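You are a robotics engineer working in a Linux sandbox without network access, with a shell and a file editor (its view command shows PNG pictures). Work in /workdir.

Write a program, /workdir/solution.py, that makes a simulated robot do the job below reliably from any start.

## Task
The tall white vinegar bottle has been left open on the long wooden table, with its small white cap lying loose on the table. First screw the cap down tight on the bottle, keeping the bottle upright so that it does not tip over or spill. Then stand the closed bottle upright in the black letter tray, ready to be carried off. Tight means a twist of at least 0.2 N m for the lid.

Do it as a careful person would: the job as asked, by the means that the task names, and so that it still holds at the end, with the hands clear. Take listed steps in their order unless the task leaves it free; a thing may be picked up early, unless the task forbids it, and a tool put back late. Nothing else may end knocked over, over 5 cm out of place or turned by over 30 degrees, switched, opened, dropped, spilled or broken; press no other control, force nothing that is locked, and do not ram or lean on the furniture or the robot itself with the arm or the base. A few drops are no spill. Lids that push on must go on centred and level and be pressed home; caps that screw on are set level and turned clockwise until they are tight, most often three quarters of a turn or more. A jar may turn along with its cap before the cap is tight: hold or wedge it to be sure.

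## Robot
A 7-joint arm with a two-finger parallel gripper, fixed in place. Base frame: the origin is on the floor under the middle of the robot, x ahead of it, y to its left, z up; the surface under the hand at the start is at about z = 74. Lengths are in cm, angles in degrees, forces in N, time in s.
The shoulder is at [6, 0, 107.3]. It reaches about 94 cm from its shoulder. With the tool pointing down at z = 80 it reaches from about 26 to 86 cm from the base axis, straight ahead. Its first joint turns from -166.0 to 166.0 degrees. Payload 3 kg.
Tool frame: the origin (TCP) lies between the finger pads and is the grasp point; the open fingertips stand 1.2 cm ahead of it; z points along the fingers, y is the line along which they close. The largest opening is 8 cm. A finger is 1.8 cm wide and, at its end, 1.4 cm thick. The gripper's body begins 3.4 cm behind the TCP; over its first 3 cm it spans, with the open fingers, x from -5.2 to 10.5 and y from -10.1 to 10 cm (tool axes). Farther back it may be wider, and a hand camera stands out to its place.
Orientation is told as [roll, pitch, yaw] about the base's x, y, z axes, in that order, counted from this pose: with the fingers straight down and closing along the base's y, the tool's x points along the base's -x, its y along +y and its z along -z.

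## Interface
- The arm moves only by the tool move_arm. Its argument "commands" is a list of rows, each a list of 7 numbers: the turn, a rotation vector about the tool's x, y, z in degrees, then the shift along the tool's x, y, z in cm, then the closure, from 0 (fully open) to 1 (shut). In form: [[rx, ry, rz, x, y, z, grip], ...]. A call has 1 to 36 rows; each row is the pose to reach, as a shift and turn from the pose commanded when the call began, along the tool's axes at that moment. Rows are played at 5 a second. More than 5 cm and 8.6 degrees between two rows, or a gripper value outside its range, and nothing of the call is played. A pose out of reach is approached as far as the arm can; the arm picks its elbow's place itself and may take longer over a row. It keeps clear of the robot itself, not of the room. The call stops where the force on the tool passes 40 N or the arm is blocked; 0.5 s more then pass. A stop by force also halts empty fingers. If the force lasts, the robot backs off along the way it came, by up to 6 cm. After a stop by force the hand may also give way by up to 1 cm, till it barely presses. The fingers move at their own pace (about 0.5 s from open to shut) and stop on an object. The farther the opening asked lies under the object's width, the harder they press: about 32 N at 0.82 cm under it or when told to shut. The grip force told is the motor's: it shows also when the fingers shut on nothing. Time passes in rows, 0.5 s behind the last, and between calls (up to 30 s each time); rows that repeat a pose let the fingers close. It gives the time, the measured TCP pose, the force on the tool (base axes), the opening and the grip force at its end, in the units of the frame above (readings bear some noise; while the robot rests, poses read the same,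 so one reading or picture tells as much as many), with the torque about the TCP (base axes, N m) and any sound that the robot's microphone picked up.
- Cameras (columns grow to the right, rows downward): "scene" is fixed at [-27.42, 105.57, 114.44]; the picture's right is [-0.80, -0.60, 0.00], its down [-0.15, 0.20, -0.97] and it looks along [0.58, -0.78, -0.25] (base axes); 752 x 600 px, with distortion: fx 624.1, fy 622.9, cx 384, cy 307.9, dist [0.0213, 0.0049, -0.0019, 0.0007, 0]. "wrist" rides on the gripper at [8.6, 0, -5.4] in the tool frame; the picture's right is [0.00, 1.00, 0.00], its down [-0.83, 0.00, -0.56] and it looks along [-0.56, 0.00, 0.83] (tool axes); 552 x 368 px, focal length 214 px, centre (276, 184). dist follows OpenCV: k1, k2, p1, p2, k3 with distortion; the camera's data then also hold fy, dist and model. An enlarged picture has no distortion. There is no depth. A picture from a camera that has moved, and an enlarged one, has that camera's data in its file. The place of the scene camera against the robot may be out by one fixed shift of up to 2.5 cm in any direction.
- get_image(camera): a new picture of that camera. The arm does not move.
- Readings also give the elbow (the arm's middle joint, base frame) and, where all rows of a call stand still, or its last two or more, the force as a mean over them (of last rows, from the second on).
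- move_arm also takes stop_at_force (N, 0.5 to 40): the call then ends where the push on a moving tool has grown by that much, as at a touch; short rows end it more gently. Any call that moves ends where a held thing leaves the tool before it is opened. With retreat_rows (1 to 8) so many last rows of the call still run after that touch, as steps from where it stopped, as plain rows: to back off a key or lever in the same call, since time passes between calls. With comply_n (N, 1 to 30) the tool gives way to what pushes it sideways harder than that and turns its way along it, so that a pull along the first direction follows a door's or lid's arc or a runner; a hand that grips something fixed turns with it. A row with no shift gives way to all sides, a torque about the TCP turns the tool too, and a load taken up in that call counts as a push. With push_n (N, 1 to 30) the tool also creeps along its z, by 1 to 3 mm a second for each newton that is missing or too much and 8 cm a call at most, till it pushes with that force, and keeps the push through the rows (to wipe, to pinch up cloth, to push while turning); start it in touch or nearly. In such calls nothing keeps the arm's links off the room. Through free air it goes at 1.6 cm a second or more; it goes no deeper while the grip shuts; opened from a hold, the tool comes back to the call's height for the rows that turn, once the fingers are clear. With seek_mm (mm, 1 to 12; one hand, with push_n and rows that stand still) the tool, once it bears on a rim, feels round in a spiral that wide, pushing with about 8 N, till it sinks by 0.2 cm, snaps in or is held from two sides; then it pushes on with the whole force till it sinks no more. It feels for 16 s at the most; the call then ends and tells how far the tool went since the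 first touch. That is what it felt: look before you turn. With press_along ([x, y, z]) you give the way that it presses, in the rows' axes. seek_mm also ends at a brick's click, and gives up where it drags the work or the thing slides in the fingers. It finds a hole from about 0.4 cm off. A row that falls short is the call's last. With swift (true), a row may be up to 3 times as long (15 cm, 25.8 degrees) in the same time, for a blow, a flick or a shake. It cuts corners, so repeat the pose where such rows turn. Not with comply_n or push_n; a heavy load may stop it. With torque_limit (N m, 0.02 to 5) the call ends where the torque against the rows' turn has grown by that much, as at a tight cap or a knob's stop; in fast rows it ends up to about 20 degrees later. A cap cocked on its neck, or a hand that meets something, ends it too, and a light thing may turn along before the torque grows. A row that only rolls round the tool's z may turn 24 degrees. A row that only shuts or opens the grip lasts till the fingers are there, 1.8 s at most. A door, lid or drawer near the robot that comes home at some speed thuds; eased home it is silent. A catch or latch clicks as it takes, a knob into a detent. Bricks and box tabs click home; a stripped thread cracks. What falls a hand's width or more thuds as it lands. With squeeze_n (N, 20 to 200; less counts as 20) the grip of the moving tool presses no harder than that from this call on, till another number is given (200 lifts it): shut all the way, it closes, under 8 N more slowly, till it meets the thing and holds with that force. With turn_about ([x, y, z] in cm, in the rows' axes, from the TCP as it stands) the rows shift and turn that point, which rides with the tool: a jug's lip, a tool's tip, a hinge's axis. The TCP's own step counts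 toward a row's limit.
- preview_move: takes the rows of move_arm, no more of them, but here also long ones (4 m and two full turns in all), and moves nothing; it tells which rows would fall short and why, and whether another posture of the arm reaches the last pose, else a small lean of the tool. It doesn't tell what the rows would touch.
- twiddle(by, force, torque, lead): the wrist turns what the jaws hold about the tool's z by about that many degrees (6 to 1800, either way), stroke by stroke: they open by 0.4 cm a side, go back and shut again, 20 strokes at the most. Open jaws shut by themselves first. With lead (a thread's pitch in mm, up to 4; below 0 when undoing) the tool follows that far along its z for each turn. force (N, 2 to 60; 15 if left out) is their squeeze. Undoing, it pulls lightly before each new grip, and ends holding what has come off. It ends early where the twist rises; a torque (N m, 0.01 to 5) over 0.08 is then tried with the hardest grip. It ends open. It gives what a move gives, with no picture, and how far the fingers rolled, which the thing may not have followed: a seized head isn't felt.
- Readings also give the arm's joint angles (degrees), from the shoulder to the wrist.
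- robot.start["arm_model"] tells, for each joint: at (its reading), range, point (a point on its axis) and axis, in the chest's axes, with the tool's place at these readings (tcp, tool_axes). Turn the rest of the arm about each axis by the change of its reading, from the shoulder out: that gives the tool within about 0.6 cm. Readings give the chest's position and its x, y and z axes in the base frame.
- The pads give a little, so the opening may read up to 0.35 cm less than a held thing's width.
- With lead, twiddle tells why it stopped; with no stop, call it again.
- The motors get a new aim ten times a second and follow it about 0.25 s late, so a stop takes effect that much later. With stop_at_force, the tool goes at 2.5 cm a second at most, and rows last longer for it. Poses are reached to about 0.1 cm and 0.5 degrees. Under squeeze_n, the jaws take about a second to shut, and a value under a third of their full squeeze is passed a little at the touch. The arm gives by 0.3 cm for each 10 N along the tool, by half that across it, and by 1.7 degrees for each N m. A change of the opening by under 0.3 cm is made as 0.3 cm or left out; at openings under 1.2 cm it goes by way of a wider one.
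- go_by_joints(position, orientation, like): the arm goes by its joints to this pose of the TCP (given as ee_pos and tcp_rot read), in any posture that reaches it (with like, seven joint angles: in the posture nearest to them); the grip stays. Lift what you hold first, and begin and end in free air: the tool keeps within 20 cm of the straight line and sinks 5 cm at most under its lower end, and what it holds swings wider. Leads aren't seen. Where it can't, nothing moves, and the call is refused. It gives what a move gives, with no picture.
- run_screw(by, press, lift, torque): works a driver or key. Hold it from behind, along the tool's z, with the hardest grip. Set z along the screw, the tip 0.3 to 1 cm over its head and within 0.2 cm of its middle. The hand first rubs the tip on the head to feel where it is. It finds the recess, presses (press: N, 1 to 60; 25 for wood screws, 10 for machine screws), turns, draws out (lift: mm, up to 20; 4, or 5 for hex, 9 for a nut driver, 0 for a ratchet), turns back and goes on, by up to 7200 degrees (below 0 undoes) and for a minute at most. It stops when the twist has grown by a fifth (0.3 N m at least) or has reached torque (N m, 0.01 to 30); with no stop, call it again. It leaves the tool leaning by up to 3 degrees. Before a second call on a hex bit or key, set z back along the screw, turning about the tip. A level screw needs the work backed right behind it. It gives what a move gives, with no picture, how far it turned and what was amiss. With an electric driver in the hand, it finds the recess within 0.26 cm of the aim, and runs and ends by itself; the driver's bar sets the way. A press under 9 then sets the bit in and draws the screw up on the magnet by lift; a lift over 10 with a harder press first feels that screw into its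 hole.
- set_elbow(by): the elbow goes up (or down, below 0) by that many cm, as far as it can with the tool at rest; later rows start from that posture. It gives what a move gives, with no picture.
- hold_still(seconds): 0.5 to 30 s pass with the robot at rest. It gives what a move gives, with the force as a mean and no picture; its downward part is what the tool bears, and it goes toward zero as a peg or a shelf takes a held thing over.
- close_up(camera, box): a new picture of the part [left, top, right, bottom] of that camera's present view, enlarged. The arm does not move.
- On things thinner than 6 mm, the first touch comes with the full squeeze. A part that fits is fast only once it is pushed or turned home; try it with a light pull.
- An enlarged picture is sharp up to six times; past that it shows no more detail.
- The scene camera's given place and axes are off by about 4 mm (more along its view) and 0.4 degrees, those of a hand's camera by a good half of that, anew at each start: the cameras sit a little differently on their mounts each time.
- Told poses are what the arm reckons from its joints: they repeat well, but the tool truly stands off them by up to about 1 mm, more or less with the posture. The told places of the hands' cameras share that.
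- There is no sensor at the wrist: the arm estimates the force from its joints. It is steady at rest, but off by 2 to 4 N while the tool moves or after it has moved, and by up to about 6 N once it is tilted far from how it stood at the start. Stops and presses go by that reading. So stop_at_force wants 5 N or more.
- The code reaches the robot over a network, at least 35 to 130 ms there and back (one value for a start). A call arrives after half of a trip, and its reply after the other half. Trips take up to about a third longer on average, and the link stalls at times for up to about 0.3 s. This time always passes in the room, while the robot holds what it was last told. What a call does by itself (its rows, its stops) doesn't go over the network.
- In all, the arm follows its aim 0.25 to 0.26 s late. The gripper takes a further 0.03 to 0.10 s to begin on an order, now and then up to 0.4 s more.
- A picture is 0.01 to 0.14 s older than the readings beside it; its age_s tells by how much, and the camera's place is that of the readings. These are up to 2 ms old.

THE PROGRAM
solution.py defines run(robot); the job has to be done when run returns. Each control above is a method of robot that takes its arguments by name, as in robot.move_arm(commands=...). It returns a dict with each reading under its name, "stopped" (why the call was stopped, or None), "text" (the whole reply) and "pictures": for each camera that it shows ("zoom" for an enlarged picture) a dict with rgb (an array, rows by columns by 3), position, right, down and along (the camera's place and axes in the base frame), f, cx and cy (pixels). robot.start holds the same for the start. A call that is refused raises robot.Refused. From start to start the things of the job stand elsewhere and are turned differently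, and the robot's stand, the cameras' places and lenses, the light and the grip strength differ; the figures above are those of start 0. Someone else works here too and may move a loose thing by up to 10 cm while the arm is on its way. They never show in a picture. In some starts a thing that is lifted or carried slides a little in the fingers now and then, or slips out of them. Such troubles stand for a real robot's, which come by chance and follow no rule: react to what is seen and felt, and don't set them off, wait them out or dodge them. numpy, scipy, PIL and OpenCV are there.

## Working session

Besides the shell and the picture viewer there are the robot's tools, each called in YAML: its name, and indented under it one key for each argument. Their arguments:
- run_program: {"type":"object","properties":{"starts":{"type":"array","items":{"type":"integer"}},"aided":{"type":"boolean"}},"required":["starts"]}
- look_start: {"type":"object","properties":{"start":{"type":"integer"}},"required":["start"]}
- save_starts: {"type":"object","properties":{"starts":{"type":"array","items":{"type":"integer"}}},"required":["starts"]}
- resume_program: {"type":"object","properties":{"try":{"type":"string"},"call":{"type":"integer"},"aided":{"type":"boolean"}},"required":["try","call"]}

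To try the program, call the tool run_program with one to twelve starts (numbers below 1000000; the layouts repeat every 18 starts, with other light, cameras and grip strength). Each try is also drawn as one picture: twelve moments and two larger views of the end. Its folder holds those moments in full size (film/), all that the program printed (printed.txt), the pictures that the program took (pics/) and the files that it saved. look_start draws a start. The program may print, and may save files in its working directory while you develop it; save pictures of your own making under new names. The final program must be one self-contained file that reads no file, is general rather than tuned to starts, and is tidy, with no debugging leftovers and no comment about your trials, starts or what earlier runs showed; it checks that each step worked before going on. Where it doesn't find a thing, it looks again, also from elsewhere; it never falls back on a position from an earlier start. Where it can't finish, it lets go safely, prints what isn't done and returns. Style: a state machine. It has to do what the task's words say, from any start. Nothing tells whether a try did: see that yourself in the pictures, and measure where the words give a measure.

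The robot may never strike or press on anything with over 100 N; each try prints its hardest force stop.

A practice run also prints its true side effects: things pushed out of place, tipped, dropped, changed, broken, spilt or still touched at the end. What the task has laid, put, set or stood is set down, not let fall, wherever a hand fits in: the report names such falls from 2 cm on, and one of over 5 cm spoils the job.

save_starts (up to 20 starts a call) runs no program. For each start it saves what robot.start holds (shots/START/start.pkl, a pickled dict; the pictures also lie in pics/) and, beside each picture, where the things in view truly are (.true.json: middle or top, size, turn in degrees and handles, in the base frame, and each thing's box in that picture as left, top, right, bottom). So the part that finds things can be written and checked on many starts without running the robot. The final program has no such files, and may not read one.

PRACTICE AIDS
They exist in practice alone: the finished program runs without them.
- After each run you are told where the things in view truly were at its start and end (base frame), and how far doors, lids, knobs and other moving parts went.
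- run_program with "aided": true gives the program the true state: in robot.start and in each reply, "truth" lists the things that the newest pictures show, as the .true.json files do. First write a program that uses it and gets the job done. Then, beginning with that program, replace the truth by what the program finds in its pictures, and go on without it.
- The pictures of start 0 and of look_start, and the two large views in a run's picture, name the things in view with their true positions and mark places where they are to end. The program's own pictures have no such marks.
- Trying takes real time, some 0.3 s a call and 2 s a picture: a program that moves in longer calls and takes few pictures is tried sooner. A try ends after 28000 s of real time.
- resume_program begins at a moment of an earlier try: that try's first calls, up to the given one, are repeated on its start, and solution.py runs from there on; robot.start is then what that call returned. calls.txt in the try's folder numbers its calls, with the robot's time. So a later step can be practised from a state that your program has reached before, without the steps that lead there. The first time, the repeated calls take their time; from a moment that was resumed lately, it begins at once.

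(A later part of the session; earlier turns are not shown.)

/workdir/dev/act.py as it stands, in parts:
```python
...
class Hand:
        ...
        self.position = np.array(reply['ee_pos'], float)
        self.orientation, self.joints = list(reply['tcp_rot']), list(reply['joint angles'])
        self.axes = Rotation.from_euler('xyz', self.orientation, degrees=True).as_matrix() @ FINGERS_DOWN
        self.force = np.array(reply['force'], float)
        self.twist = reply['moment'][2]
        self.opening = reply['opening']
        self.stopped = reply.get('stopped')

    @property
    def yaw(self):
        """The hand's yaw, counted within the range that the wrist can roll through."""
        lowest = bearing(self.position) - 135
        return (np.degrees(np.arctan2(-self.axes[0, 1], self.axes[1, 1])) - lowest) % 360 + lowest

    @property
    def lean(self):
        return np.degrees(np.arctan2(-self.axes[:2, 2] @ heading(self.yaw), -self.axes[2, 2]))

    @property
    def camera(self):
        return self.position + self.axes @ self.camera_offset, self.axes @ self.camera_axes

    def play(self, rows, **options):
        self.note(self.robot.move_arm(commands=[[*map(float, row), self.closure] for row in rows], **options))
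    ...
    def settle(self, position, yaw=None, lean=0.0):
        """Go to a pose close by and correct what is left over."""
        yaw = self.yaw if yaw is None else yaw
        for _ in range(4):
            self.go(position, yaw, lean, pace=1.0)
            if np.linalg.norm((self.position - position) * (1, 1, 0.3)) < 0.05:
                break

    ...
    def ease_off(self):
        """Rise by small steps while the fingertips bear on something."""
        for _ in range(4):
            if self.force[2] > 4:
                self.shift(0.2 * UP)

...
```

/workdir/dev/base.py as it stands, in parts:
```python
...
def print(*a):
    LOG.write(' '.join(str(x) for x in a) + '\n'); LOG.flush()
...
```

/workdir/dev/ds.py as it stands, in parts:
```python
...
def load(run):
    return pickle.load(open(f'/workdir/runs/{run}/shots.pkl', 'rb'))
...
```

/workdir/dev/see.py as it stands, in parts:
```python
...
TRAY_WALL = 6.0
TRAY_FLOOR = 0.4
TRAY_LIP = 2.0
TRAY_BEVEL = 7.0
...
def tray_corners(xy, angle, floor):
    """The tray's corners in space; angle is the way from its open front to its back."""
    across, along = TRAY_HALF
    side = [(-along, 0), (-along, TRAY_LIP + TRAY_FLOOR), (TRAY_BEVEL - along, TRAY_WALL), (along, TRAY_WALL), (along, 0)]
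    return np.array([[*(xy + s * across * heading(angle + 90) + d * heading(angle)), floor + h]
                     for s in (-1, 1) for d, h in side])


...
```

```bash
cd /workdir/dev; awk '/STATE lift_bottle/{f=1} f' ../runs/037_start97/log.txt | cut -c1-190 | grep -v "overlook" | head -150
```

```text
STATE lift_bottle
  211 t=338.3 n=28  p=[71.09, 10.02, 105.34] r=[0.3, -20.1, 8.9] F=[0.7, -1.1, -0.3] Mz=0.14 o=6.5 g=0.0 q7=-5.9 
  212 close_up  B[70.8, 10.0, 86.6] y159 t0 L[70.8, 10.0, 98.8] y77 t0 T[36.1, 79.2, 77.0] y-45 t0 rel -82
  HELP hover_over_top True
  213 t=339.9 n=3  p=[70.99, 9.88, 100.92] r=[-0.2, -19.9, 9.0] F=[0.9, -2.3, 1.6] Mz=-0.15 o=6.5 g=0.1 q7=-8.5 
  214 t=341.8 n=6  p=[70.91, 9.89, 98.11] r=[-0.2, -19.9, 9.1] F=[0.5, -1.8, 1.8] Mz=0.12 o=6.5 g=0.1 q7=-10.0 
  215 t=343.3 n=3  p=[70.89, 9.89, 98.37] r=[0.0, -20.3, 8.9] F=[-1.5, -1.9, 4.7] Mz=0.09 o=3.6 g=23.7 q7=-10.2 
  216 t=345.3 n=7  p=[70.88, 9.91, 100.09] r=[0.0, -20.1, 8.9] F=[0.4, -1.1, -8.6] Mz=-0.12 o=3.55 g=22.7 q7=-8.9 
  217 t=346.6 n=3  p=[70.9, 9.93, 100.09] r=[0.0, -20.1, 8.9] F=[0.6, -0.8, -8.6] Mz=-0.13 o=3.55 g=22.9 q7=-8.9 
  HELP lift_weighs True
  218 get_image  B[70.9, 10.0, 88.3] y159 t0 L[70.9, 10.0, 100.5] y77 t0 T[36.1, 79.2, 77.0] y-45 t0 rel -82
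  HELP carries_well True slide 0.00
  END lift_bottle -> carry bottle [70.92  9.92] cap [53.82 21.15] tray [36.53 79.25 44.51] table 73.68
STATE carry
  HELP way_to_tray [(array([34.71, 48.3 ]), 2.0, 59.26634143622441), (array([24.34, 58.85]), 2.0, np.float64(134.50885652390355)), (array([24.34, 58.85]), 2.7, np.float64(134.50885652390355)
  219 t=358.8 n=28 {'stop_at_force': 6} p=[52.88, 29.13, 100.1] r=[-0.1, -20.0, 33.9] F=[1.5, -1.3, -8.7] Mz=0.06 o=3.55 g=22.3 q7=-2.9 
  220 t=370.7 n=28 {'stop_at_force': 6} p=[34.6, 48.29, 100.17] r=[0.0, -20.4, 59.4] F=[1.4, -1.5, -8.0] Mz=-0.14 o=3.55 g=22.6 q7=-0.2 
  221 get_image  B[34.6, 48.4, 88.4] y-150 t0 L[34.6, 48.4, 100.6] y128 t0 T[36.1, 79.2, 77.0] y-45 t0 rel -82
  HELP carries_well True slide 0.05
  222 t=378.1 n=17 {'stop_at_force': 6} p=[24.39, 58.86, 100.16] r=[0.1, -20.5, 134.3] F=[1.9, -0.1, -7.9] Mz=-0.04 o=3.55 g=22.3 q7=-81.3 
  223 get_image  B[24.1, 58.9, 88.4] y-75 t0 L[24.2, 58.9, 100.6] y-157 t0 T[36.1, 79.2, 77.0] y-45 t0 rel -82
  HELP carries_well True slide 0.10
  224 t=379.7 n=3 {'stop_at_force': 6} p=[24.34, 58.91, 101.12] r=[-0.2, -20.6, 134.4] F=[1.2, 0.2, 5.4] Mz=-0.03 o=3.75 g=0.0 q7=-80.8 stopped in row 3: the force on the tool changed by as 
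  225 get_image  B[24.0, 58.9, 86.7] y-75 t0 L[24.0, 59.0, 98.9] y-157 t0 T[36.1, 79.2, 77.0] y-45 t0 rel -82
  HELP carries_well False slide 0.30
  END carry -> set_down bottle [70.92  9.92] cap [53.82 21.15] tray [36.53 79.25 44.51] table 73.68
STATE set_down
  226 t=380.8 n=17 {'stop_at_force': 6} p=[24.37, 58.95, 101.38] r=[-0.3, -20.6, 134.3] F=[1.6, -0.7, 1.5] Mz=0.01 o=0.0 g=18.6 q7=-80.6 stopped in row 1: the force on the tool changed by as
STATE recover
  227 t=382.5 n=3  p=[24.32, 58.85, 101.41] r=[0.1, -20.4, 134.2] F=[1.2, -0.1, 0.5] Mz=0.01 o=6.53 g=0.1 q7=-80.3 
  228 t=385.5 n=12 {'stop_at_force': 7} p=[24.29, 58.83, 104.84] r=[0.2, -20.3, 134.2] F=[0.6, -0.5, -1.3] Mz=-0.09 o=6.53 g=0.1 q7=-78.5 
  END recover -> review bottle [24.37 58.95] cap [53.82 21.15] tray [36.53 79.25 44.51] table 73.68
STATE review
  229 t=389.4 n=16  p=[22.02, 51.21, 123.65] r=[0.2, 19.6, 72.9] F=[0.8, -0.5, -0.2] Mz=0.09 o=6.53 g=0.0 q7=0.7 
  230 get_image  B[24.0, 58.9, 86.6] y-75 t0 L[24.0, 58.9, 98.8] y-157 t0 T[36.1, 79.2, 77.0] y-45 t0 rel -82
  END review -> lift_bottle bottle [24.12 59.11] cap [53.82 21.15] tray [36.63 79.24 44.13] table 73.68
STATE lift_bottle
  231 t=393.4 n=10  p=[24.15, 59.01, 105.3] r=[0.1, -19.7, 87.7] F=[0.1, -1.7, 1.4] Mz=-0.16 o=6.53 g=0.0 q7=-21.1 
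  232 close_up  B[24.0, 58.9, 86.6] y-75 t0 L[24.0, 58.9, 98.8] y-157 t0 T[36.1, 79.2, 77.0] y-45 t0 rel -82
  HELP hover_over_top True
  233 t=394.9 n=3  p=[23.96, 59.24, 100.93] r=[-0.1, -20.2, 87.7] F=[1.0, -0.8, 0.0] Mz=0.01 o=6.53 g=0.0 q7=-21.3 
  234 t=396.8 n=6  p=[24.06, 59.24, 98.17] r=[0.1, -19.7, 87.8] F=[0.4, -1.6, 1.3] Mz=-0.03 o=6.53 g=0.2 q7=-22.7 
  235 t=398.1 n=3  p=[23.95, 59.25, 98.14] r=[-0.1, -20.2, 87.8] F=[1.0, -0.9, 0.6] Mz=0.03 o=6.53 g=0.1 q7=-22.8 
  236 t=399.3 n=3  p=[24.02, 59.22, 98.14] r=[-0.1, -20.2, 87.8] F=[0.4, -0.9, 1.0] Mz=-0.14 o=6.53 g=0.0 q7=-22.9 
  237 t=400.8 n=3  p=[24.05, 59.22, 98.29] r=[-0.1, -20.0, 87.9] F=[1.2, -1.9, 5.1] Mz=-0.12 o=3.62 g=24.0 q7=-22.7 
  238 t=403.4 n=7  p=[24.06, 59.24, 99.83] r=[0.0, -19.8, 87.8] F=[1.1, -0.5, -9.1] Mz=0.04 o=3.5 g=25.1 q7=-22.3 
  239 t=404.7 n=3  p=[24.06, 59.25, 99.83] r=[0.0, -19.8, 87.8] F=[1.2, -0.2, -9.3] Mz=0.05 o=3.5 g=24.8 q7=-22.3 
  HELP lift_weighs True
  240 get_image  B[23.8, 58.9, 86.9] y-75 t1 L[23.9, 58.9, 99.1] y-157 t1 T[36.1, 79.2, 77.0] y-45 t0 rel -82
  HELP carries_well False slide 1.40
  END lift_bottle -> set_down bottle [24.   59.21] cap [53.82 21.15] tray [36.63 79.24 44.13] table 73.68
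STATE set_down
  241 t=406.6 n=12 {'stop_at_force': 6} p=[23.99, 59.23, 99.58] r=[0.0, -19.8, 87.8] F=[0.2, -1.5, -0.6] Mz=0.0 o=3.5 g=23.9 q7=-22.3 stopped in row 6: the force on the tool changed by as mu
  242 t=407.9 n=11 {'stop_at_force': 6} p=[23.96, 59.21, 99.57] r=[0.0, -19.9, 87.8] F=[0.0, -1.5, 0.3] Mz=0.01 o=3.5 g=24.7 q7=-22.2 stopped in row 3: the force on the tool changed by as mu
  243 t=409.4 n=3  p=[23.96, 59.21, 99.58] r=[0.0, -19.9, 87.8] F=[0.9, -1.3, 0.2] Mz=0.02 o=6.5 g=0.1 q7=-22.2 
  244 t=412.4 n=12 {'stop_at_force': 7} p=[24.04, 59.14, 103.11] r=[0.0, -19.9, 87.8] F=[0.6, -1.7, -1.0] Mz=-0.11 o=6.5 g=0.0 q7=-21.7 
  END set_down -> review bottle [23.96 59.21] cap [53.82 21.15] tray [36.63 79.24 44.13] table 73.68
STATE review
  245 t=413.7 n=3  p=[24.02, 59.1, 104.92] r=[0.0, -19.8, 87.8] F=[0.7, -0.3, -0.7] Mz=0.01 o=6.5 g=0.0 q7=-21.3 
  246 t=416.3 n=10  p=[21.57, 51.52, 123.64] r=[-0.1, 19.6, 73.0] F=[0.4, -1.3, 0.7] Mz=-0.03 o=6.5 g=0.0 q7=1.3 
  247 get_image  B[23.7, 58.9, 86.6] y-75 t0 L[23.7, 58.9, 98.8] y-157 t0 T[36.1, 79.2, 77.0] y-45 t0 rel -82
  END review -> lift_bottle bottle [23.87 59.12] cap [53.82 21.15] tray [36.7  79.19 43.7 ] table 73.68
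STATE lift_bottle
  248 t=420.5 n=11  p=[23.93, 59.09, 105.32] r=[0.1, -19.8, 102.7] F=[1.4, -1.7, 1.6] Mz=-0.09 o=6.5 g=0.0 q7=-41.5 
  249 close_up  B[23.7, 58.9, 86.6] y-75 t0 L[23.7, 58.9, 98.8] y-157 t0 T[36.1, 79.2, 77.0] y-45 t0 rel -82
  HELP hover_over_top True
  250 t=422.1 n=3  p=[23.57, 59.12, 100.95] r=[0.1, -19.9, 103.2] F=[1.9, -1.4, 0.4] Mz=0.04 o=6.5 g=0.1 q7=-43.2 
  251 t=423.9 n=6  p=[23.7, 59.18, 98.07] r=[-0.2, -20.2, 103.4] F=[1.3, -0.8, 0.6] Mz=-0.13 o=6.5 g=0.0 q7=-45.5 
  252 t=425.1 n=3  p=[23.63, 59.11, 98.11] r=[0.3, -20.1, 102.9] F=[1.4, -0.2, -0.1] Mz=0.04 o=6.5 g=0.0 q7=-45.3 
  253 t=426.5 n=3  p=[23.72, 59.09, 98.42] r=[0.1, -20.4, 102.8] F=[2.2, -3.2, 5.5] Mz=0.08 o=3.6 g=25.0 q7=-45.1 
  254 t=428.6 n=7  p=[23.65, 59.09, 100.14] r=[0.2, -20.3, 102.8] F=[1.7, -1.4, -8.6] Mz=0.14 o=3.5 g=21.5 q7=-44.3 
  255 t=429.8 n=3  p=[23.64, 59.1, 100.12] r=[0.2, -20.3, 102.8] F=[1.8, -1.5, -8.6] Mz=0.14 o=3.5 g=22.1 q7=-44.3 
  HELP lift_weighs True
  256 get_image  B[23.5, 59.0, 88.2] y-74 t0 L[23.5, 59.0, 100.4] y-156 t0 T[36.1, 79.2, 77.0] y-45 t0 rel -82
  HELP carries_well True slide 0.25
  END lift_bottle -> carry bottle [23.67 59.12] cap [53.82 21.15] tray [36.7  79.19 43.7 ] table 73.68
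STATE carry
  HELP way_to_tray [(array([23.88, 59.32]), 2.0, 73.22858353409356), (array([23.88, 59.32]), 2.0, np.float64(133.70173521477597)), (array([23.88, 59.32]), 2.7, np.float64(133.70173521477597)
  257 t=432.2 n=7 {'stop_at_force': 6} p=[23.95, 59.39, 100.4] r=[0.0, -20.1, 73.5] F=[1.0, -2.3, -8.3] Mz=0.13 o=3.5 g=21.7 q7=0.0 
  258 get_image  B[23.9, 59.2, 88.5] y-104 t0 L[23.9, 59.3, 100.7] y175 t0 T[36.1, 79.2, 77.0] y-45 t0 rel -81
  HELP carries_well True slide 0.20
  259 t=436.1 n=14 {'stop_at_force': 6} p=[23.86, 59.29, 100.3] r=[0.1, -20.0, 133.3] F=[0.7, -1.2, -8.1] Mz=-0.21 o=3.5 g=22.5 q7=-77.6 
  260 get_image  B[23.9, 59.2, 88.4] y-44 t0 L[23.8, 59.2, 100.6] y-125 t0 T[36.1, 79.2, 77.0] y-45 t0 rel -81
  HELP carries_well True slide 0.25
  261 t=437.9 n=3 {'stop_at_force': 6} p=[23.83, 59.27, 101.13] r=[0.1, -20.0, 133.7] F=[0.7, -0.8, -7.7] Mz=-0.02 o=3.5 g=21.6 q7=-77.7 
  262 get_image  B[23.8, 59.2, 89.2] y-43 t0 L[23.8, 59.2, 101.4] y-125 t0 T[36.1, 79.2, 77.0] y-45 t0 rel -82
  HELP carries_well True slide 0.25
  263 t=441.9 n=14 {'stop_at_force': 6} p=[28.5, 63.75, 101.16] r=[-0.4, -20.2, 133.9] F=[1.4, -1.0, 1.7] Mz=0.0 o=3.7 g=0.2 q7=-78.2 stopped in row 8: the force on the tool changed by as mu
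  SHORT 5.6 False stopped in row 8: the force on the tool changed by as much as was asked; the commanded pose now lies on the row's line, as far along as the tool got
  264 get_image  B[28.6, 63.7, 88.5] y-43 t1 L[28.5, 63.6, 100.7] y-125 t1 T[36.1, 79.2, 77.0] y-45 t0 rel -82
  HELP carries_well False slide 1.05
  265 t=443.6 n=4  p=[28.43, 63.78, 102.16] r=[-0.3, -20.2, 133.9] F=[0.4, -0.3, -6.9] Mz=0.08 o=3.45 g=25.0 q7=-77.6 
  266 t=445.1 n=7 {'stop_at_force': 6} p=[29.05, 64.25, 102.17] r=[0.1, -20.0, 133.8] F=[1.1, 0.3, 0.7] Mz=0.14 o=3.75 g=0.0 q7=-77.4 stopped in row 2: the force on the tool changed by as mu
  SHORT 4.9 False stopped in row 2: the force on the tool changed by as much as was asked; the commanded pose now lies on the row's line, as far along as the tool got
  267 t=446.5 n=4  p=[28.96, 64.25, 102.81] r=[0.1, -20.0, 133.8] F=[0.7, -0.3, -7.5] Mz=-0.09 o=3.45 g=25.3 q7=-77.0 
  268 t=449.3 n=6 {'stop_at_force': 6} p=[32.66, 67.57, 103.06] r=[0.1, -20.0, 133.8] F=[-0.1, -1.5, -8.9] Mz=-0.05 o=3.45 g=24.7 q7=-76.4 
  END carry -> set_down bottle [23.67 59.12] cap [53.82 21.15] tray [36.7  79.19 43.7 ] table 73.68
STATE set_down
  269 t=452.3 n=25 {'stop_at_force': 6} p=[32.55, 67.63, 100.86] r=[0.1, -20.0, 133.8] F=[0.9, -0.8, -4.8] Mz=0.14 o=3.45 g=24.9 q7=-77.0 stopped in row 12: the force on the tool changed by 
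  270 t=453.7 n=16 {'stop_at_force': 6} p=[32.6, 67.59, 100.86] r=[0.0, -20.0, 133.8] F=[1.7, -1.7, -4.7] Mz=-0.03 o=3.45 g=25.0 q7=-77.1 stopped in row 3: the force on the tool changed by a
  271 t=455.1 n=3  p=[32.59, 67.59, 100.86] r=[0.0, -20.0, 133.8] F=[0.8, 0.1, -0.3] Mz=-0.11 o=6.55 g=0.0 q7=-77.1 
  272 t=458.2 n=12 {'stop_at_force': 7} p=[32.64, 67.57, 104.37] r=[0.0, -20.0, 133.8] F=[-0.6, -0.4, -0.9] Mz=-0.29 o=6.55 g=0.1 q7=-75.8 
  END set_down -> review bottle [32.6  67.59] cap [53.82 21.15] tray [36.7  79.19 43.7 ] table 73.68
STATE review
  273 t=462.2 n=17  p=[27.99, 55.83, 123.66] r=[0.1, 20.0, 68.6] F=[-0.3, -0.8, -0.6] Mz=-0.26 o=6.55 g=0.0 q7=-0.1 
  274 get_image  B[32.0, 67.0, 87.0] y-42 t0 L[32.0, 67.0, 99.2] y-124 t0 T[36.1, 79.2, 77.0] y-45 t0 rel -82
  END review -> lift_bottle bottle [32.39 67.43] cap [53.82 21.15] tray [36.57 79.19 44.86] table 73.68
STATE lift_bottle
  275 t=466.1 n=10  p=[32.32, 67.45, 105.73] r=[-0.1, -20.0, 68.5] F=[0.7, -1.9, 0.3] Mz=-0.05 o=6.55 g=0.1 q7=-0.2 
  276 close_up  B[32.0, 67.0, 87.0] y-42 t0 L[32.0, 67.0, 99.2] y-124 t0 T[36.1, 79.2, 77.0] y-45 t0 rel -82
  HELP hover_over_top True
  277 t=467.6 n=3  p=[32.19, 66.91, 101.33] r=[-0.1, -20.0, 68.5] F=[1.2, -0.6, 1.1] Mz=0.02 o=6.55 g=0.0 q7=-0.1 
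  278 t=469.5 n=6  p=[32.09, 67.05, 98.57] r=[-0.1, -20.0, 68.5] F=[0.6, -1.6, 1.0] Mz=0.1 o=6.55 g=0.1 q7=0.1 
  279 t=470.8 n=3  p=[32.11, 67.08, 98.47] r=[-0.1, -20.0, 68.5] F=[0.7, -1.5, 0.8] Mz=0.04 o=6.55 g=0.0 q7=0.1 
  280 t=472.0 n=3  p=[32.15, 67.03, 98.58] r=[0.4, -20.0, 68.3] F=[1.8, -0.7, 0.2] Mz=-0.05 o=6.55 g=0.0 q7=-0.5 
  281 t=473.5 n=3  p=[32.09, 67.05, 98.79] r=[0.6, -20.1, 68.3] F=[0.2, -2.9, 4.6] Mz=-0.05 o=3.55 g=25.0 q7=-0.6 
  282 t=475.5 n=7  p=[32.13, 66.99, 100.51] r=[0.5, -20.0, 68.3] F=[0.6, -1.2, -8.7] Mz=-0.12 o=3.55 g=24.7 q7=-0.4 
  283 t=476.7 n=3  p=[32.14, 67.03, 100.52] r=[0.5, -20.0, 68.3] F=[0.5, -1.7, -8.4] Mz=-0.13 o=3.55 g=24.9 q7=-0.4 
  HELP lift_weighs True
  284 get_image  B[32.1, 67.1, 88.8] y-43 t0 L[32.1, 67.1, 101.0] y-125 t0 T[36.1, 79.2, 77.0] y-45 t0 rel -82
  HELP carries_well True slide 0.00
  END lift_bottle -> carry bottle [32.12 67.01] cap [53.82 21.15] tray [36.57 79.19 44.86] table 73.68
STATE carry
  HELP way_to_tray [(array([34.79, 74.59]), 2.0, 68.89670472194939)]
  285 t=479.7 n=10 {'stop_at_force': 6} p=[33.28, 70.31, 100.46] r=[-0.1, -20.1, 68.5] F=[2.2, -1.0, 2.4] Mz=-0.15 o=4.17 g=0.6 q7=0.4 stopped in row 5: the force on the tool changed by as m
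  SHORT 4.6 False stopped in row 5: the force on the tool changed by as much as was asked; the commanded pose now lies on the row's line, as far along as the tool got
  286 get_image  B[33.5, 70.1, 87.1] y-43 t0 L[33.5, 70.1, 99.3] y-125 t0 T[36.1, 79.2, 77.0] y-45 t0 rel -82
  HELP carries_well False slide 1.70
  END carry -> set_down bottle [32.12 67.01] cap [53.82 21.15] tray [36.57 79.19 44.86] table 73.68
STATE set_down
  287 t=481.2 n=14 {'stop_at_force': 6} p=[33.35, 70.29, 100.4] r=[0.1, -20.0, 68.4] F=[2.2, -1.3, 2.5] Mz=0.02 o=3.5 g=25.1 q7=0.3 stopped in row 3: the force on the tool changed by as much
  288 t=482.6 n=3  p=[33.31, 70.3, 100.38] r=[0.0, -20.0, 68.4] F=[1.9, -1.2, 1.9] Mz=-0.07 o=6.5 g=0.2 q7=0.3 
  289 t=485.6 n=12 {'stop_at_force': 7} p=[33.27, 70.3, 103.89] r=[0.0, -20.0, 68.4] F=[1.8, -1.3, -0.1] Mz=0.23 o=6.5 g=0.1 q7=0.4 
  END set_down -> review bottle [33.35 70.29] cap [53.82 21.15] tray [36.57 79.19 44.86] table 73.68
STATE review
  290 t=486.9 n=3  p=[33.26, 70.3, 104.97] r=[0.0, -20.1, 68.4] F=[1.0, -0.7, -0.5] Mz=-0.05 o=6.5 g=0.0 q7=0.5 
  291 t=489.7 n=11  p=[27.81, 55.9, 123.73] r=[-0.3, 20.0, 68.8] F=[0.1, -0.4, 0.2] Mz=-0.08 o=6.5 g=0.0 q7=0.2 
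  292 get_image  B[33.5, 70.1, 87.0] y-43 t0 L[33.5, 70.1, 99.2] y-125 t0 T[36.1, 79.2, 77.0] y-45 t0 rel -82
  END review -> done bottle [33.81 70.6 ] cap [53.82 21.15] tray [36.61 79.3  44.75] table 73.68
```

```bash
cd /workdir/dev; python - <<'E'
s=open('act.py').read()
s=s.replace('''            if np.linalg.norm((self.position - position) * (1, 1, 0.3)) < 0.05:
''','''            if self.touches or np.linalg.norm((self.position - position) * (1, 1, 0.3)) < 0.05:
''')
s=s.replace('''            if self.force[2] > 4:
''','''            if self.touches:
''')
s=s.replace('''    @property
    def camera(self):
''','''    @property
    def touches(self):
        """Does something push the resting hand up?"""
        return self.force[2] > 4

    @property
    def camera(self):
''')
open('act.py','w').write(s)
s=open('see.py').read()
old='''    side = [(-along, 0), (-along, TRAY_LIP + TRAY_FLOOR), (TRAY_BEVEL - along, TRAY_WALL), (along, TRAY_WALL), (along, 0)]
'''
new='''    side = [(-along, 0), (-along, TRAY_LIP + TRAY_FLOOR), (TRAY_BEVEL - along, TRAY_WALL),
            (along, TRAY_WALL), (along, 0)]
'''
assert old in s
open('see.py','w').write(s.replace(old,new))
E
cp see.py see_v8.py; cp act.py act_v8.py; cat see.py act.py > ../solution.py; awk 'length>120{print FILENAME": "FNR}' ../solution.py; python -m pyflakes ../solution.py 2>&1 | head; python - <<'E'
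import ast,re
src=open('/workdir/solution.py').read()
t=ast.parse(src)
names=[n.name for n in ast.walk(t) if isinstance(n,(ast.FunctionDef,ast.ClassDef))]+[x.id for n in ast.walk(t) if isinstance(n,ast.Assign) for x in n.targets if isinstance(x,ast.Name) and x.id.isupper()]
print([n for n in names if len(re.findall(r'\b'+n+r'\b',src))<2])
print([a for a in set(re.findall(r'self\.(\w+)',src)) if len(re.findall(r'\.'+a+r'\b',src))<2 and a not in names])
E
```

```text
python3.13: No module named pyflakes
[]
[]
```

run_program:
  starts: [1000,1001,1002,1003,1004,1005,1006,1007,1008,1009,1010,1011]

```text
start 1000: the program ran to its end; ended at 285 s after 151 calls; force stops 0; side effects: none; picture: runs/038_start1000/film.png
truly, at the start (base frame, cm): white vinegar bottle middle [43.3, 19.6, 86.6], turned 166.0 degrees; outgoing tray middle [25.4, 75.6, 77.0], turned -45.0 degrees
truly, at the end (base frame, cm): white vinegar bottle middle [25.7, 75.5, 87.0], turned 114.0 degrees; outgoing tray middle [25.4, 75.6, 77.0], turned -45.0 degrees; lid middle [25.7, 75.5, 99.2], turned 149.0 degrees

start 1001: the program ran to its end; ended at 212 s after 122 calls; force stops 0; side effects: none; picture: runs/038_start1001/film.png
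truly, at the start (base frame, cm): white vinegar bottle middle [28.1, 29.8, 86.6], turned -133.0 degrees; outgoing tray middle [28.5, 71.6, 77.0], turned -45.0 degrees
truly, at the end (base frame, cm): white vinegar bottle middle [28.9, 71.7, 87.0], turned 142.0 degrees; outgoing tray middle [28.5, 71.6, 77.0], turned -45.0 degrees; lid middle [28.9, 71.7, 99.2], turned 150.0 degrees

start 1002: the program ran to its end; ended at 213 s after 120 calls; force stops 0; side effects: none; picture: runs/038_start1002/film.png
truly, at the start (base frame, cm): white vinegar bottle middle [26.4, 44.8, 86.6], turned 28.0 degrees; outgoing tray middle [22.1, 84.0, 77.0], turned -45.0 degrees
truly, at the end (base frame, cm): white vinegar bottle middle [20.4, 78.8, 87.0], turned -59.0 degrees; outgoing tray middle [22.1, 84.0, 77.0], turned -45.0 degrees; lid middle [20.4, 78.8, 99.2], turned 149.0 degrees

start 1003: the program ran to its end; ended at 204 s after 118 calls; force stops 0; side effects: none; picture: runs/038_start1003/film.png
truly, at the start (base frame, cm): white vinegar bottle middle [17.0, 37.8, 86.6], turned -176.0 degrees; outgoing tray middle [17.7, 75.0, 77.0], turned -45.0 degrees
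truly, at the end (base frame, cm): white vinegar bottle middle [17.7, 75.0, 87.0], turned 88.0 degrees; outgoing tray middle [17.7, 75.0, 77.0], turned -45.0 degrees; lid middle [17.7, 75.0, 99.2], turned 150.0 degrees

start 1004: the program ran to its end; ended at 294 s after 173 calls; force stops 1, the hardest at 40 N; side effects: none; picture: runs/038_start1004/film.png
truly, at the start (base frame, cm): white vinegar bottle middle [36.9, 26.9, 86.6], turned -80.0 degrees; outgoing tray middle [18.2, 68.4, 77.0], turned -45.0 degrees; letter middle [33.1, 48.6, 74.1], turned -48.0 degrees
truly, at the end (base frame, cm): white vinegar bottle middle [18.3, 68.4, 87.0], turned 113.0 degrees; outgoing tray middle [18.2, 68.4, 77.0], turned -45.0 degrees; lid middle [18.3, 68.4, 99.2], turned 51.0 degrees

start 1005: the program ran to its end; ended at 365 s after 221 calls; force stops 2, the hardest at 40 N; side effects: none; picture: runs/038_start1005/film.png
truly, at the start (base frame, cm): white vinegar bottle middle [54.6, 31.4, 86.6], turned -148.0 degrees; outgoing tray middle [29.9, 78.4, 77.0], turned -48.0 degrees
truly, at the end (base frame, cm): white vinegar bottle middle [29.9, 76.5, 87.0], turned 73.0 degrees; outgoing tray middle [29.9, 78.4, 77.0], turned -48.0 degrees; lid middle [29.9, 76.5, 99.2], turned 81.0 degrees
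truly, parts that move: label printer power button slides from 0 (shut) to 2 (open) mm: -0 at the start, -0 to -0 on the way, -0 at the end

start 1006: the program ran to its end; ended at 204 s after 118 calls; force stops 0; side effects: none; picture: runs/038_start1006/film.png
truly, at the start (base frame, cm): white vinegar bottle middle [24.7, 34.3, 86.6], turned 29.0 degrees; outgoing tray middle [19.0, 76.2, 77.0], turned -45.0 degrees
truly, at the end (base frame, cm): white vinegar bottle middle [19.1, 76.8, 87.0], turned -57.0 degrees; outgoing tray middle [19.0, 76.2, 77.0], turned -45.0 degrees; lid middle [19.1, 76.8, 99.2], turned 146.0 degrees

start 1007: the program ran to its end; ended at 244 s after 145 calls; force stops 0; side effects: none; picture: runs/038_start1007/film.png
truly, at the start (base frame, cm): white vinegar bottle middle [36.9, 26.0, 86.6], turned -91.0 degrees; outgoing tray middle [18.9, 69.2, 77.0], turned -45.0 degrees
truly, at the end (base frame, cm): white vinegar bottle middle [18.9, 69.7, 87.0], turned -155.0 degrees; outgoing tray middle [18.9, 69.2, 77.0], turned -45.0 degrees; lid middle [18.9, 69.7, 99.2], turned 154.0 degrees

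start 1008: the program ran to its end; ended at 221 s after 133 calls; force stops 0; side effects: none; picture: runs/038_start1008/film.png
truly, at the start (base frame, cm): white vinegar bottle middle [12.3, 34.1, 86.6], turned -58.0 degrees; outgoing tray middle [14.3, 64.5, 77.0], turned -45.0 degrees; letter middle [29.1, 44.7, 74.1], turned -48.0 degrees
truly, at the end (base frame, cm): white vinegar bottle middle [14.3, 64.0, 87.0], turned -176.0 degrees; outgoing tray middle [14.3, 64.5, 77.0], turned -45.0 degrees; lid middle [14.3, 64.0, 99.2], turned 135.0 degrees

start 1009: the program ran to its end; ended at 236 s after 139 calls; force stops 0; side effects: none; picture: runs/038_start1009/film.png
truly, at the start (base frame, cm): white vinegar bottle middle [29.5, 35.9, 86.6], turned 109.0 degrees; outgoing tray middle [17.6, 74.9, 77.0], turned -45.0 degrees
truly, at the end (base frame, cm): white vinegar bottle middle [17.7, 75.0, 87.0], turned 31.0 degrees; outgoing tray middle [17.6, 74.9, 77.0], turned -45.0 degrees; lid middle [17.7, 75.0, 99.2], turned 151.0 degrees

start 1010: the program ran to its end; ended at 252 s after 149 calls; force stops 0; side effects: none; picture: runs/038_start1010/film.png
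truly, at the start (base frame, cm): white vinegar bottle middle [36.8, 23.3, 86.6], turned -97.0 degrees; outgoing tray middle [25.0, 81.6, 77.0], turned -43.0 degrees
truly, at the end (base frame, cm): white vinegar bottle middle [24.9, 77.8, 87.0], turned -160.0 degrees; outgoing tray middle [25.0, 81.6, 77.0], turned -43.0 degrees; lid middle [24.9, 77.8, 99.2], turned 146.0 degrees

start 1011: the program ran to its end; ended at 283 s after 162 calls; force stops 0; side effects: none; picture: runs/038_start1011/film.png
truly, at the start (base frame, cm): white vinegar bottle middle [27.6, 30.5, 86.6], turned -51.0 degrees; outgoing tray middle [33.9, 77.3, 77.0], turned -51.0 degrees
truly, at the end (base frame, cm): white vinegar bottle middle [32.8, 75.3, 87.0], turned 111.0 degrees; outgoing tray middle [33.9, 77.3, 77.0], turned -51.0 degrees; lid middle [32.8, 75.3, 99.2], turned 38.0 degrees
truly, parts that move: label printer power button slides from 0 (shut) to 2 (open) mm: -0 at the start, -0 to -0 on the way, -0 at the end
```

```bash
cd /workdir/runs; cmp ../solution.py 038_start1000/solution.py && echo same; ls 038_start1004; for d in 038_*; do echo "$d: [$(cat $d/printed.txt)]"; done; sed -n '95,135p' 038_start1004/calls.txt | cut -c1-260
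```

```text
same
calls.txt
film
film.png
pics
printed.txt
solution.py
038_start1000: []
038_start1001: []
038_start1002: []
038_start1003: []
038_start1004: []
038_start1005: []
038_start1006: []
038_start1007: []
038_start1008: []
038_start1009: []
038_start1010: []
038_start1011: []
95 169.8 s move_arm
96 170.9 s move_arm
97 171.9 s move_arm
98 172.9 s move_arm
99 173.9 s move_arm
100 174.9 s move_arm
101 175.9 s move_arm
102 176.9 s move_arm
103 178.1 s move_arm
104 179.3 s move_arm
105 185.9 s move_arm
106 186.0 s close_up
107 188.3 s move_arm
108 189.9 s move_arm
109 191.0 s move_arm
110 192.8 s move_arm
111 193.8 s move_arm
112 194.6 s move_arm
113 197.0 s move_arm
114 198.0 s move_arm
115 199.0 s move_arm
116 200.2 s move_arm
117 201.2 s move_arm
118 202.2 s move_arm
119 203.4 s move_arm
120 204.4 s move_arm
121 205.4 s move_arm
122 206.4 s move_arm
123 207.5 s move_arm
124 208.5 s move_arm
125 209.5 s move_arm
126 211.1 s move_arm
127 212.7 s move_arm
128 218.7 s move_arm
129 221.1 s move_arm
130 222.1 s move_arm
131 223.1 s move_arm
132 224.1 s move_arm
133 225.1 s move_arm
134 226.1 s move_arm
135 227.1 s move_arm
```

View /workdir/runs/038_start1005/film.png

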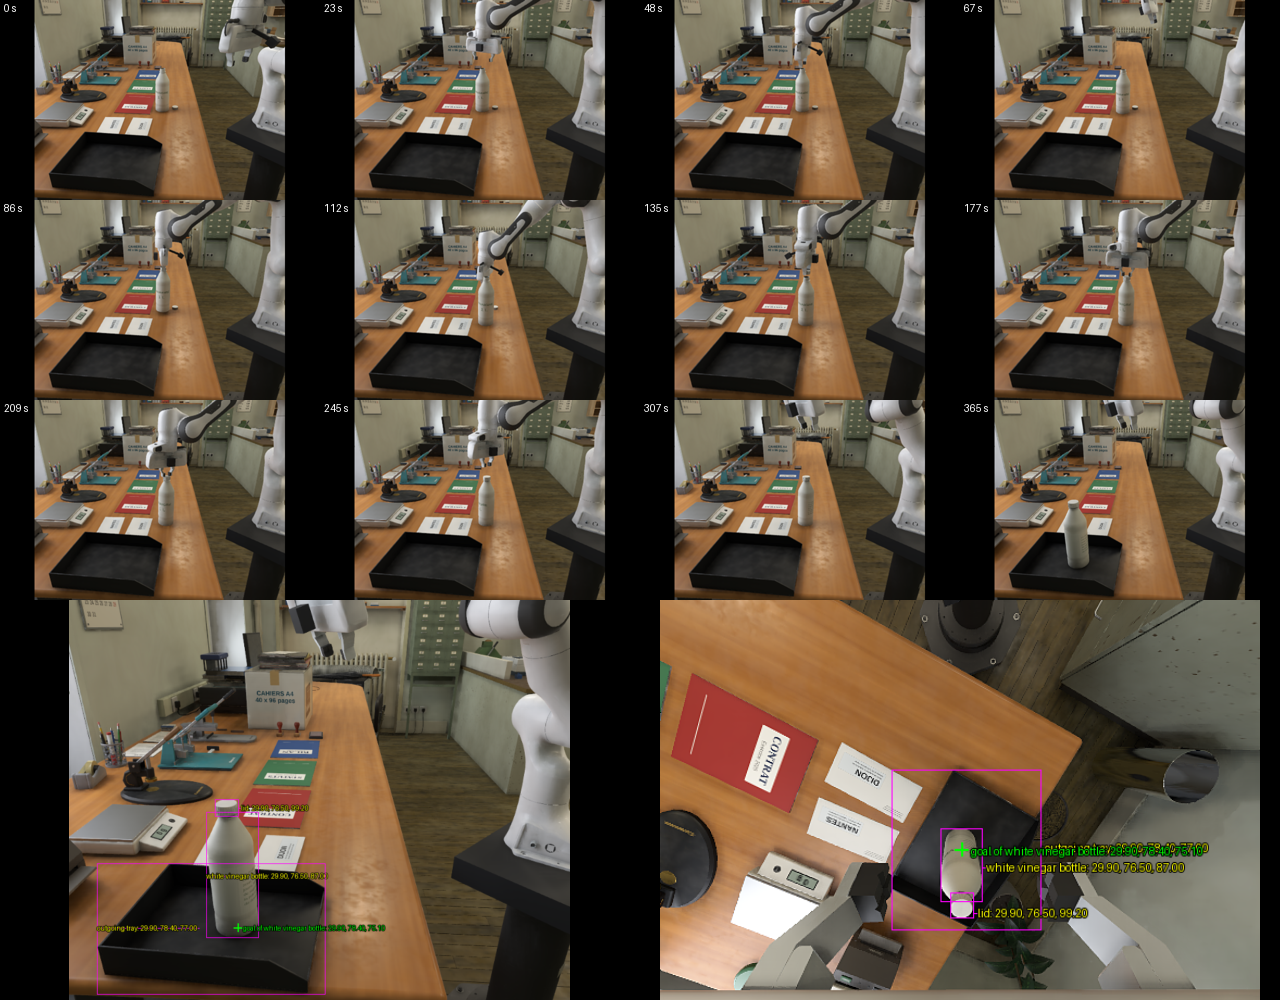

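```bash
cd /workdir/runs; ls 038_start1000/film 038_start1000/pics | head -40; cat 038_start1000/pics/$(ls 038_start1000/pics | grep json | sed -n 4p) | head -c 700; echo; head -5 038_start1000/calls.txt
python - <<'E'
import glob,cv2,numpy as np
ims=[]
for d in sorted(glob.glob('/workdir/runs/038_*')):
    im=cv2.imread(d+'/film.png'); c=im[600:,60:580].copy()
    cv2.putText(c,d[-4:],(10,30),0,1,(0,255,255),2); ims.append(cv2.resize(c,(468,360)))
cv2.imwrite('/workdir/dev/u2.png',np.vstack([np.hstack(ims[i:i+4]) for i in (0,4,8)]))
E
```

```text
038_start1000/film:
00_0s.png
01_23s.png
02_42s.png
03_59s.png
04_82s.png
05_100s.png
06_114s.png
07_138s.png
08_164s.png
09_197s.png
10_248s.png
11_285s.png

038_start1000/pics:
000_scene.json
000_scene.png
000_wrist.json
000_wrist.png
002_wrist.json
002_wrist.png
005_wrist.json
005_wrist.png
007_wrist.json
007_wrist.png
010_zoom.json
010_zoom.png
012_zoom.json
012_zoom.png
015_zoom.json
015_zoom.png
017_zoom.json
017_zoom.png
020_zoom.json
020_zoom.png
023_wrist.json
023_wrist.png
025_wrist.json
025_wrist.png
028_wrist.json
{"position": [2.16, 49.64, 131.95], "right": [-0.9973, -0.0736, -0.0], "down": [-0.0714, 0.9673, 0.2434], "along": [-0.018, 0.2427, -0.9699], "f": 214.5, "cx": 276.0, "cy": 184.0, "age_s": 0.03}
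1 4.8 s move_arm
2 4.8 s get_image
3 8.2 s move_arm
4 8.2 s get_image
5 12.3 s move_arm
```

View /workdir/dev/u2.png

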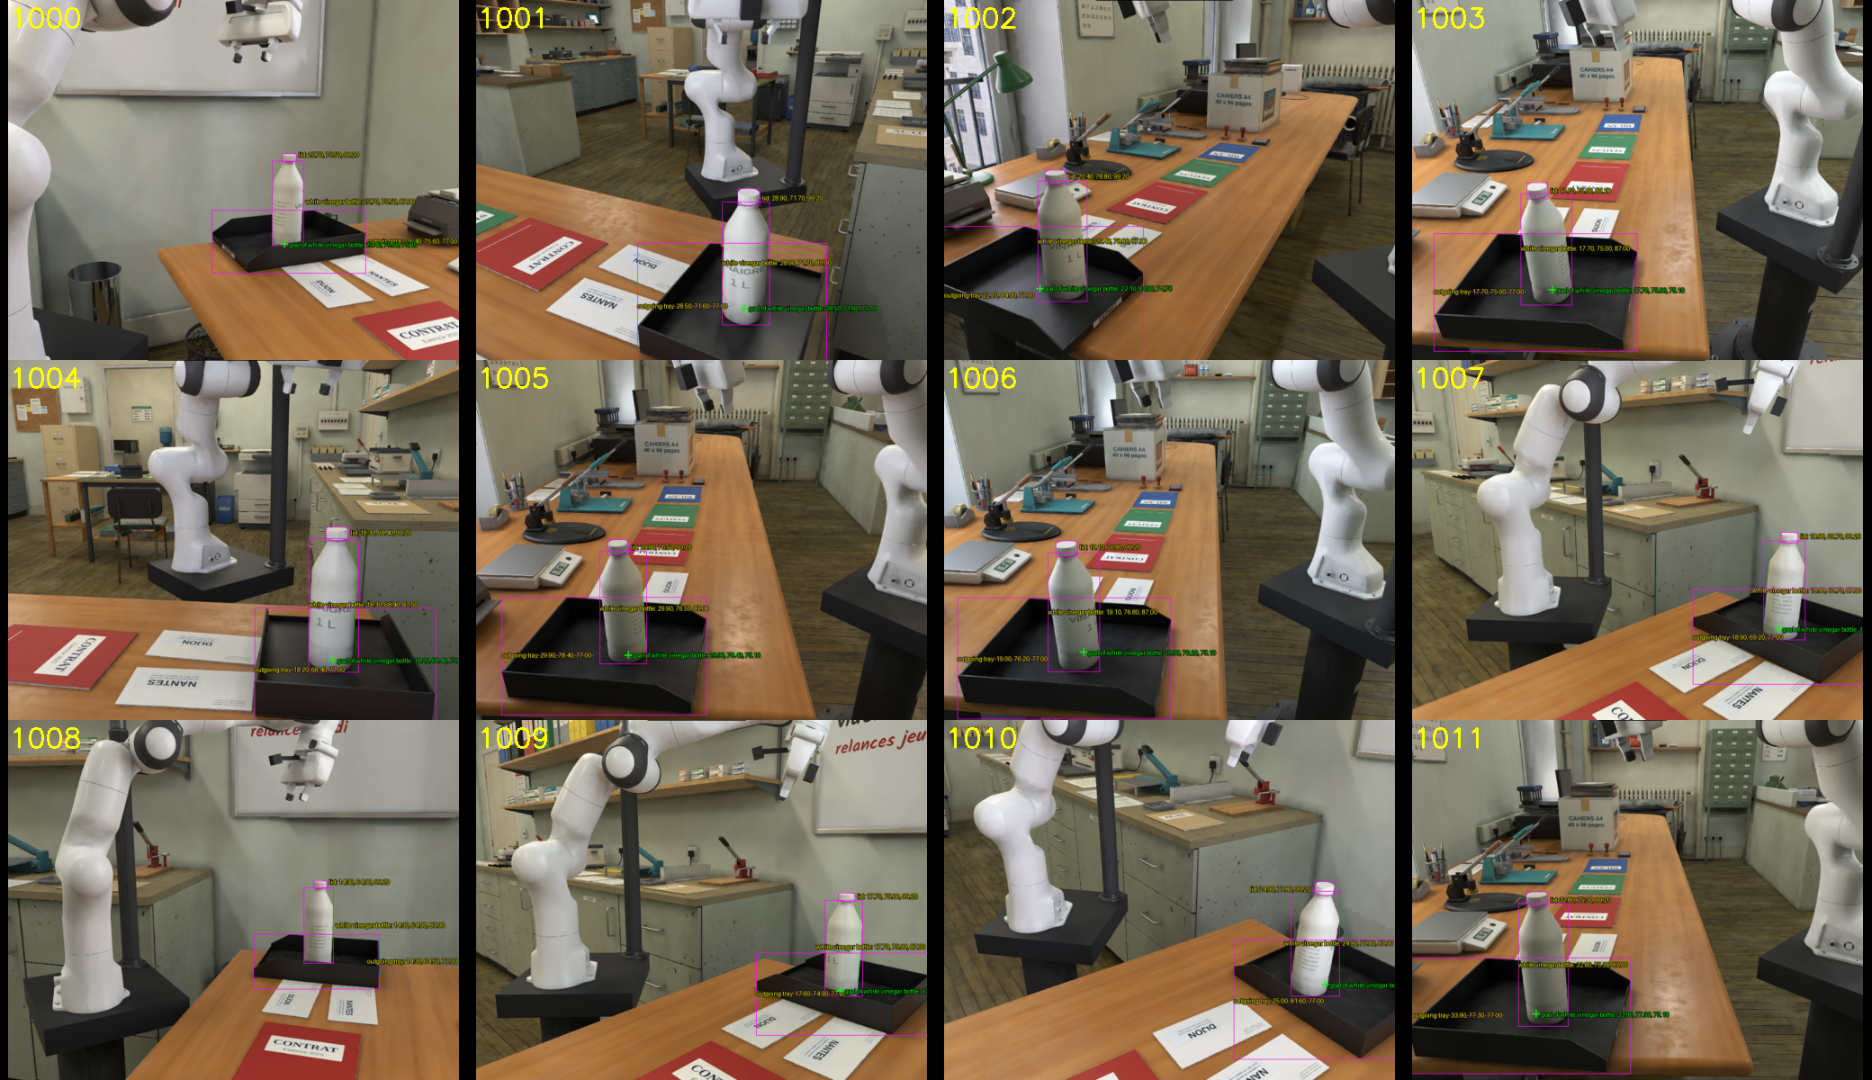

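```bash
cd /workdir/runs; python - <<'E'
import glob,json,os,numpy as np
for d in sorted(glob.glob('038_*')):
    calls=[l.split() for l in open(d+'/calls.txt')]
    pn=[int(c[0]) for c in calls if c[3] in('get_image','close_up')]
    js=[f for f in sorted(glob.glob(d+'/pics/*.json')) if '000_' not in f]
    out='';prev=0
    for n,f in zip(pn,js):
        j=json.load(open(f)); z=j['position'][2]; zoom='zoom' in f
        k=('c' if z<100 else 'z') if zoom else ('O' if z>125 else 'h')
        gap=n-prev-1; prev=n
        out+=(f' [{gap}] ' if gap>4 else '')+k
    print(d[-4:],len(pn)==len(js),out, [c[3] for c in calls if c[3] not in('get_image','close_up','move_arm')])
E
for s in 1004 1005; do python - <<E
c=[l.split() for l in open('/workdir/runs/038_start$s/calls.txt')]
t=[float(x[1]) for x in c]
print($s,' '.join((f'{b-a:.1f}' if x[3]=='move_arm' else x[3][0].upper()) for a,b,x in list(zip([0]+t,t,c))[55:]))
E
done
```

```text
1000 True OOOzzzzzOOOOzz [12] Ozcc [7] zz [14] z [40] OOz [8] hhhhhhh [7] O ['go_by_joints', 'go_by_joints', 'go_by_joints']
1001 True OzzzzzOzcc [7] zz [14] z [39] OOz [7] hhhhhhh [7] O ['go_by_joints', 'go_by_joints', 'go_by_joints']
1002 True OOOzzzzzOzcc [7] zz [13] z [38] OOz [5] hhhhhhh [6] O ['go_by_joints']
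1003 True OzzzzzOzcc [7] zz [16] z [38] OOz [5] hhhhhhh [6] O []
1004 True OzzzzzOOzz [12] Ozcc [9] zz [13] z [37] z [38] Oz [5] hhhhhhh [7] O ['go_by_joints']
1005 True OOOzzzzzOOzz [11] OOzz [12] Ozcc [7] zz [13] z [26] z [26] z [41] OOOz [8] hhhhhhhh [6] O []
1006 True OzzzzzOzcc [7] zz [14] z [38] OOz [5] hhhhhhhh [6] O []
1007 True OOOOzzzzzOOzz [15] Ozcc [9] zz [13] z [38] Oz [5] hhhhhhh [7] O ['go_by_joints', 'go_by_joints']
1008 True OzzzzzOzcc [8] zz [14] z [38] Oz [5] h [6] Oz [7] hhhhhhh [7] O ['go_by_joints']
1009 True OzzzzzOOzz [13] Ozcc [8] zz [13] z [40] OOz [5] hhhhhhh [7] O ['go_by_joints']
1010 True OOOzzzzzOOzz [12] Ozcc [8] zz [21] z [40] OOz [5] hhhhhhh [6] O []
1011 True OOOzzzzzOzcc [7] zz [14] z [38] z [40] OOz [5] hhhhhhh [6] O ['go_by_joints']
1004 2.9 1.2 1.2 4.0 4.0 1.9 1.4 3.0 1.4 1.2 4.8 4.8 C 2.3 1.7 1.3 1.8 1.0 0.8 2.4 1.0 1.0 1.0 1.0 1.0 1.1 1.0 1.0 1.0 1.0 1.5 1.8 1.6 5.8 2.5 1.0 1.0 1.0 1.0 1.0 1.1 1.0 1.0 1.0 1.0 1.0 1.0 1.2 1.2 6.6 C 2.3 1.6 1.1 1.8 1.0 0.8 2.4 1.0 1.0 1.2 1.0 1.0 1.2 1.0 1.0 1.0 1.1 1.0 1.0 1.6 1.6 6.0 2.4 1.0 1.0 1.0 1.0 1.0 1.0 1.1 1.0 1.0 1.0 1.0 1.0 1.2 2.4 1.4 G 3.8 C 1.3 1.8 1.4 2.0 1.2 G 6.6 G 7.2 G 1.5 G 6.0 G 1.4 G 6.3 G 2.7 1.3 1.4 3.0 1.2 2.4 G G
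1005 3.0 G 2.3 2.6 1.2 C 2.0 C 1.6 C 1.6 1.7 1.4 1.6 2.7 4.6 4.5 C 1.5 C 2.1 3.2 1.1 1.2 3.9 4.0 1.7 1.4 2.9 1.4 1.1 4.8 4.8 C 2.2 1.4 1.2 2.0 1.1 0.8 1.8 1.9 1.6 1.7 2.4 0.9 1.0 0.9 1.0 1.0 0.9 1.0 0.9 1.0 0.9 1.0 0.9 1.2 1.1 6.6 C 2.3 1.5 1.2 2.0 1.1 0.9 2.4 0.9 2.0 1.5 2.8 2.4 1.0 0.9 1.0 0.9 1.0 1.0 0.9 0.9 1.0 1.0 0.9 1.0 1.1 6.6 C 2.3 1.1 1.2 1.2 1.3 1.2 2.0 1.1 1.0 2.5 1.0 0.9 1.0 0.9 1.0 0.9 1.0 1.0 1.0 1.0 0.9 1.0 1.9 1.6 5.9 2.4 1.0 0.9 1.0 0.9 1.0 0.9 1.0 0.9 1.2 0.9 1.0 0.9 1.2 2.3 1.4 G 2.5 G 4.1 G 4.2 C 1.3 1.7 1.2 1.2 1.1 1.4 1.9 1.2 G 6.7 G 2.1 G 7.1 G 1.4 G 6.0 G 1.4 G 5.5 G 2.8 1.3 1.3 3.0 1.1 3.0 G
```

```bash
cd /workdir/runs/038_start1008; python - <<'E'
import glob,json,cv2,numpy as np
js=[f for f in sorted(glob.glob('pics/*_wrist.json')) if '000_' not in f and json.load(open(f))['position'][2]<125]
ims=[]
for f in js[:2]:
    print(f,json.load(open(f))['position'])
    im=cv2.imread(f.replace('.json','.png')); ims.append(cv2.resize(im[150:368,176:376],None,fx=3,fy=3,interpolation=cv2.INTER_CUBIC))
cv2.imwrite('/workdir/dev/u1.png',np.hstack(ims))
E
```

```text
pics/120_wrist.json [10.51, 24.35, 102.54]
pics/140_wrist.json [12.73, 23.77, 102.56]
```

View /workdir/dev/u1.png

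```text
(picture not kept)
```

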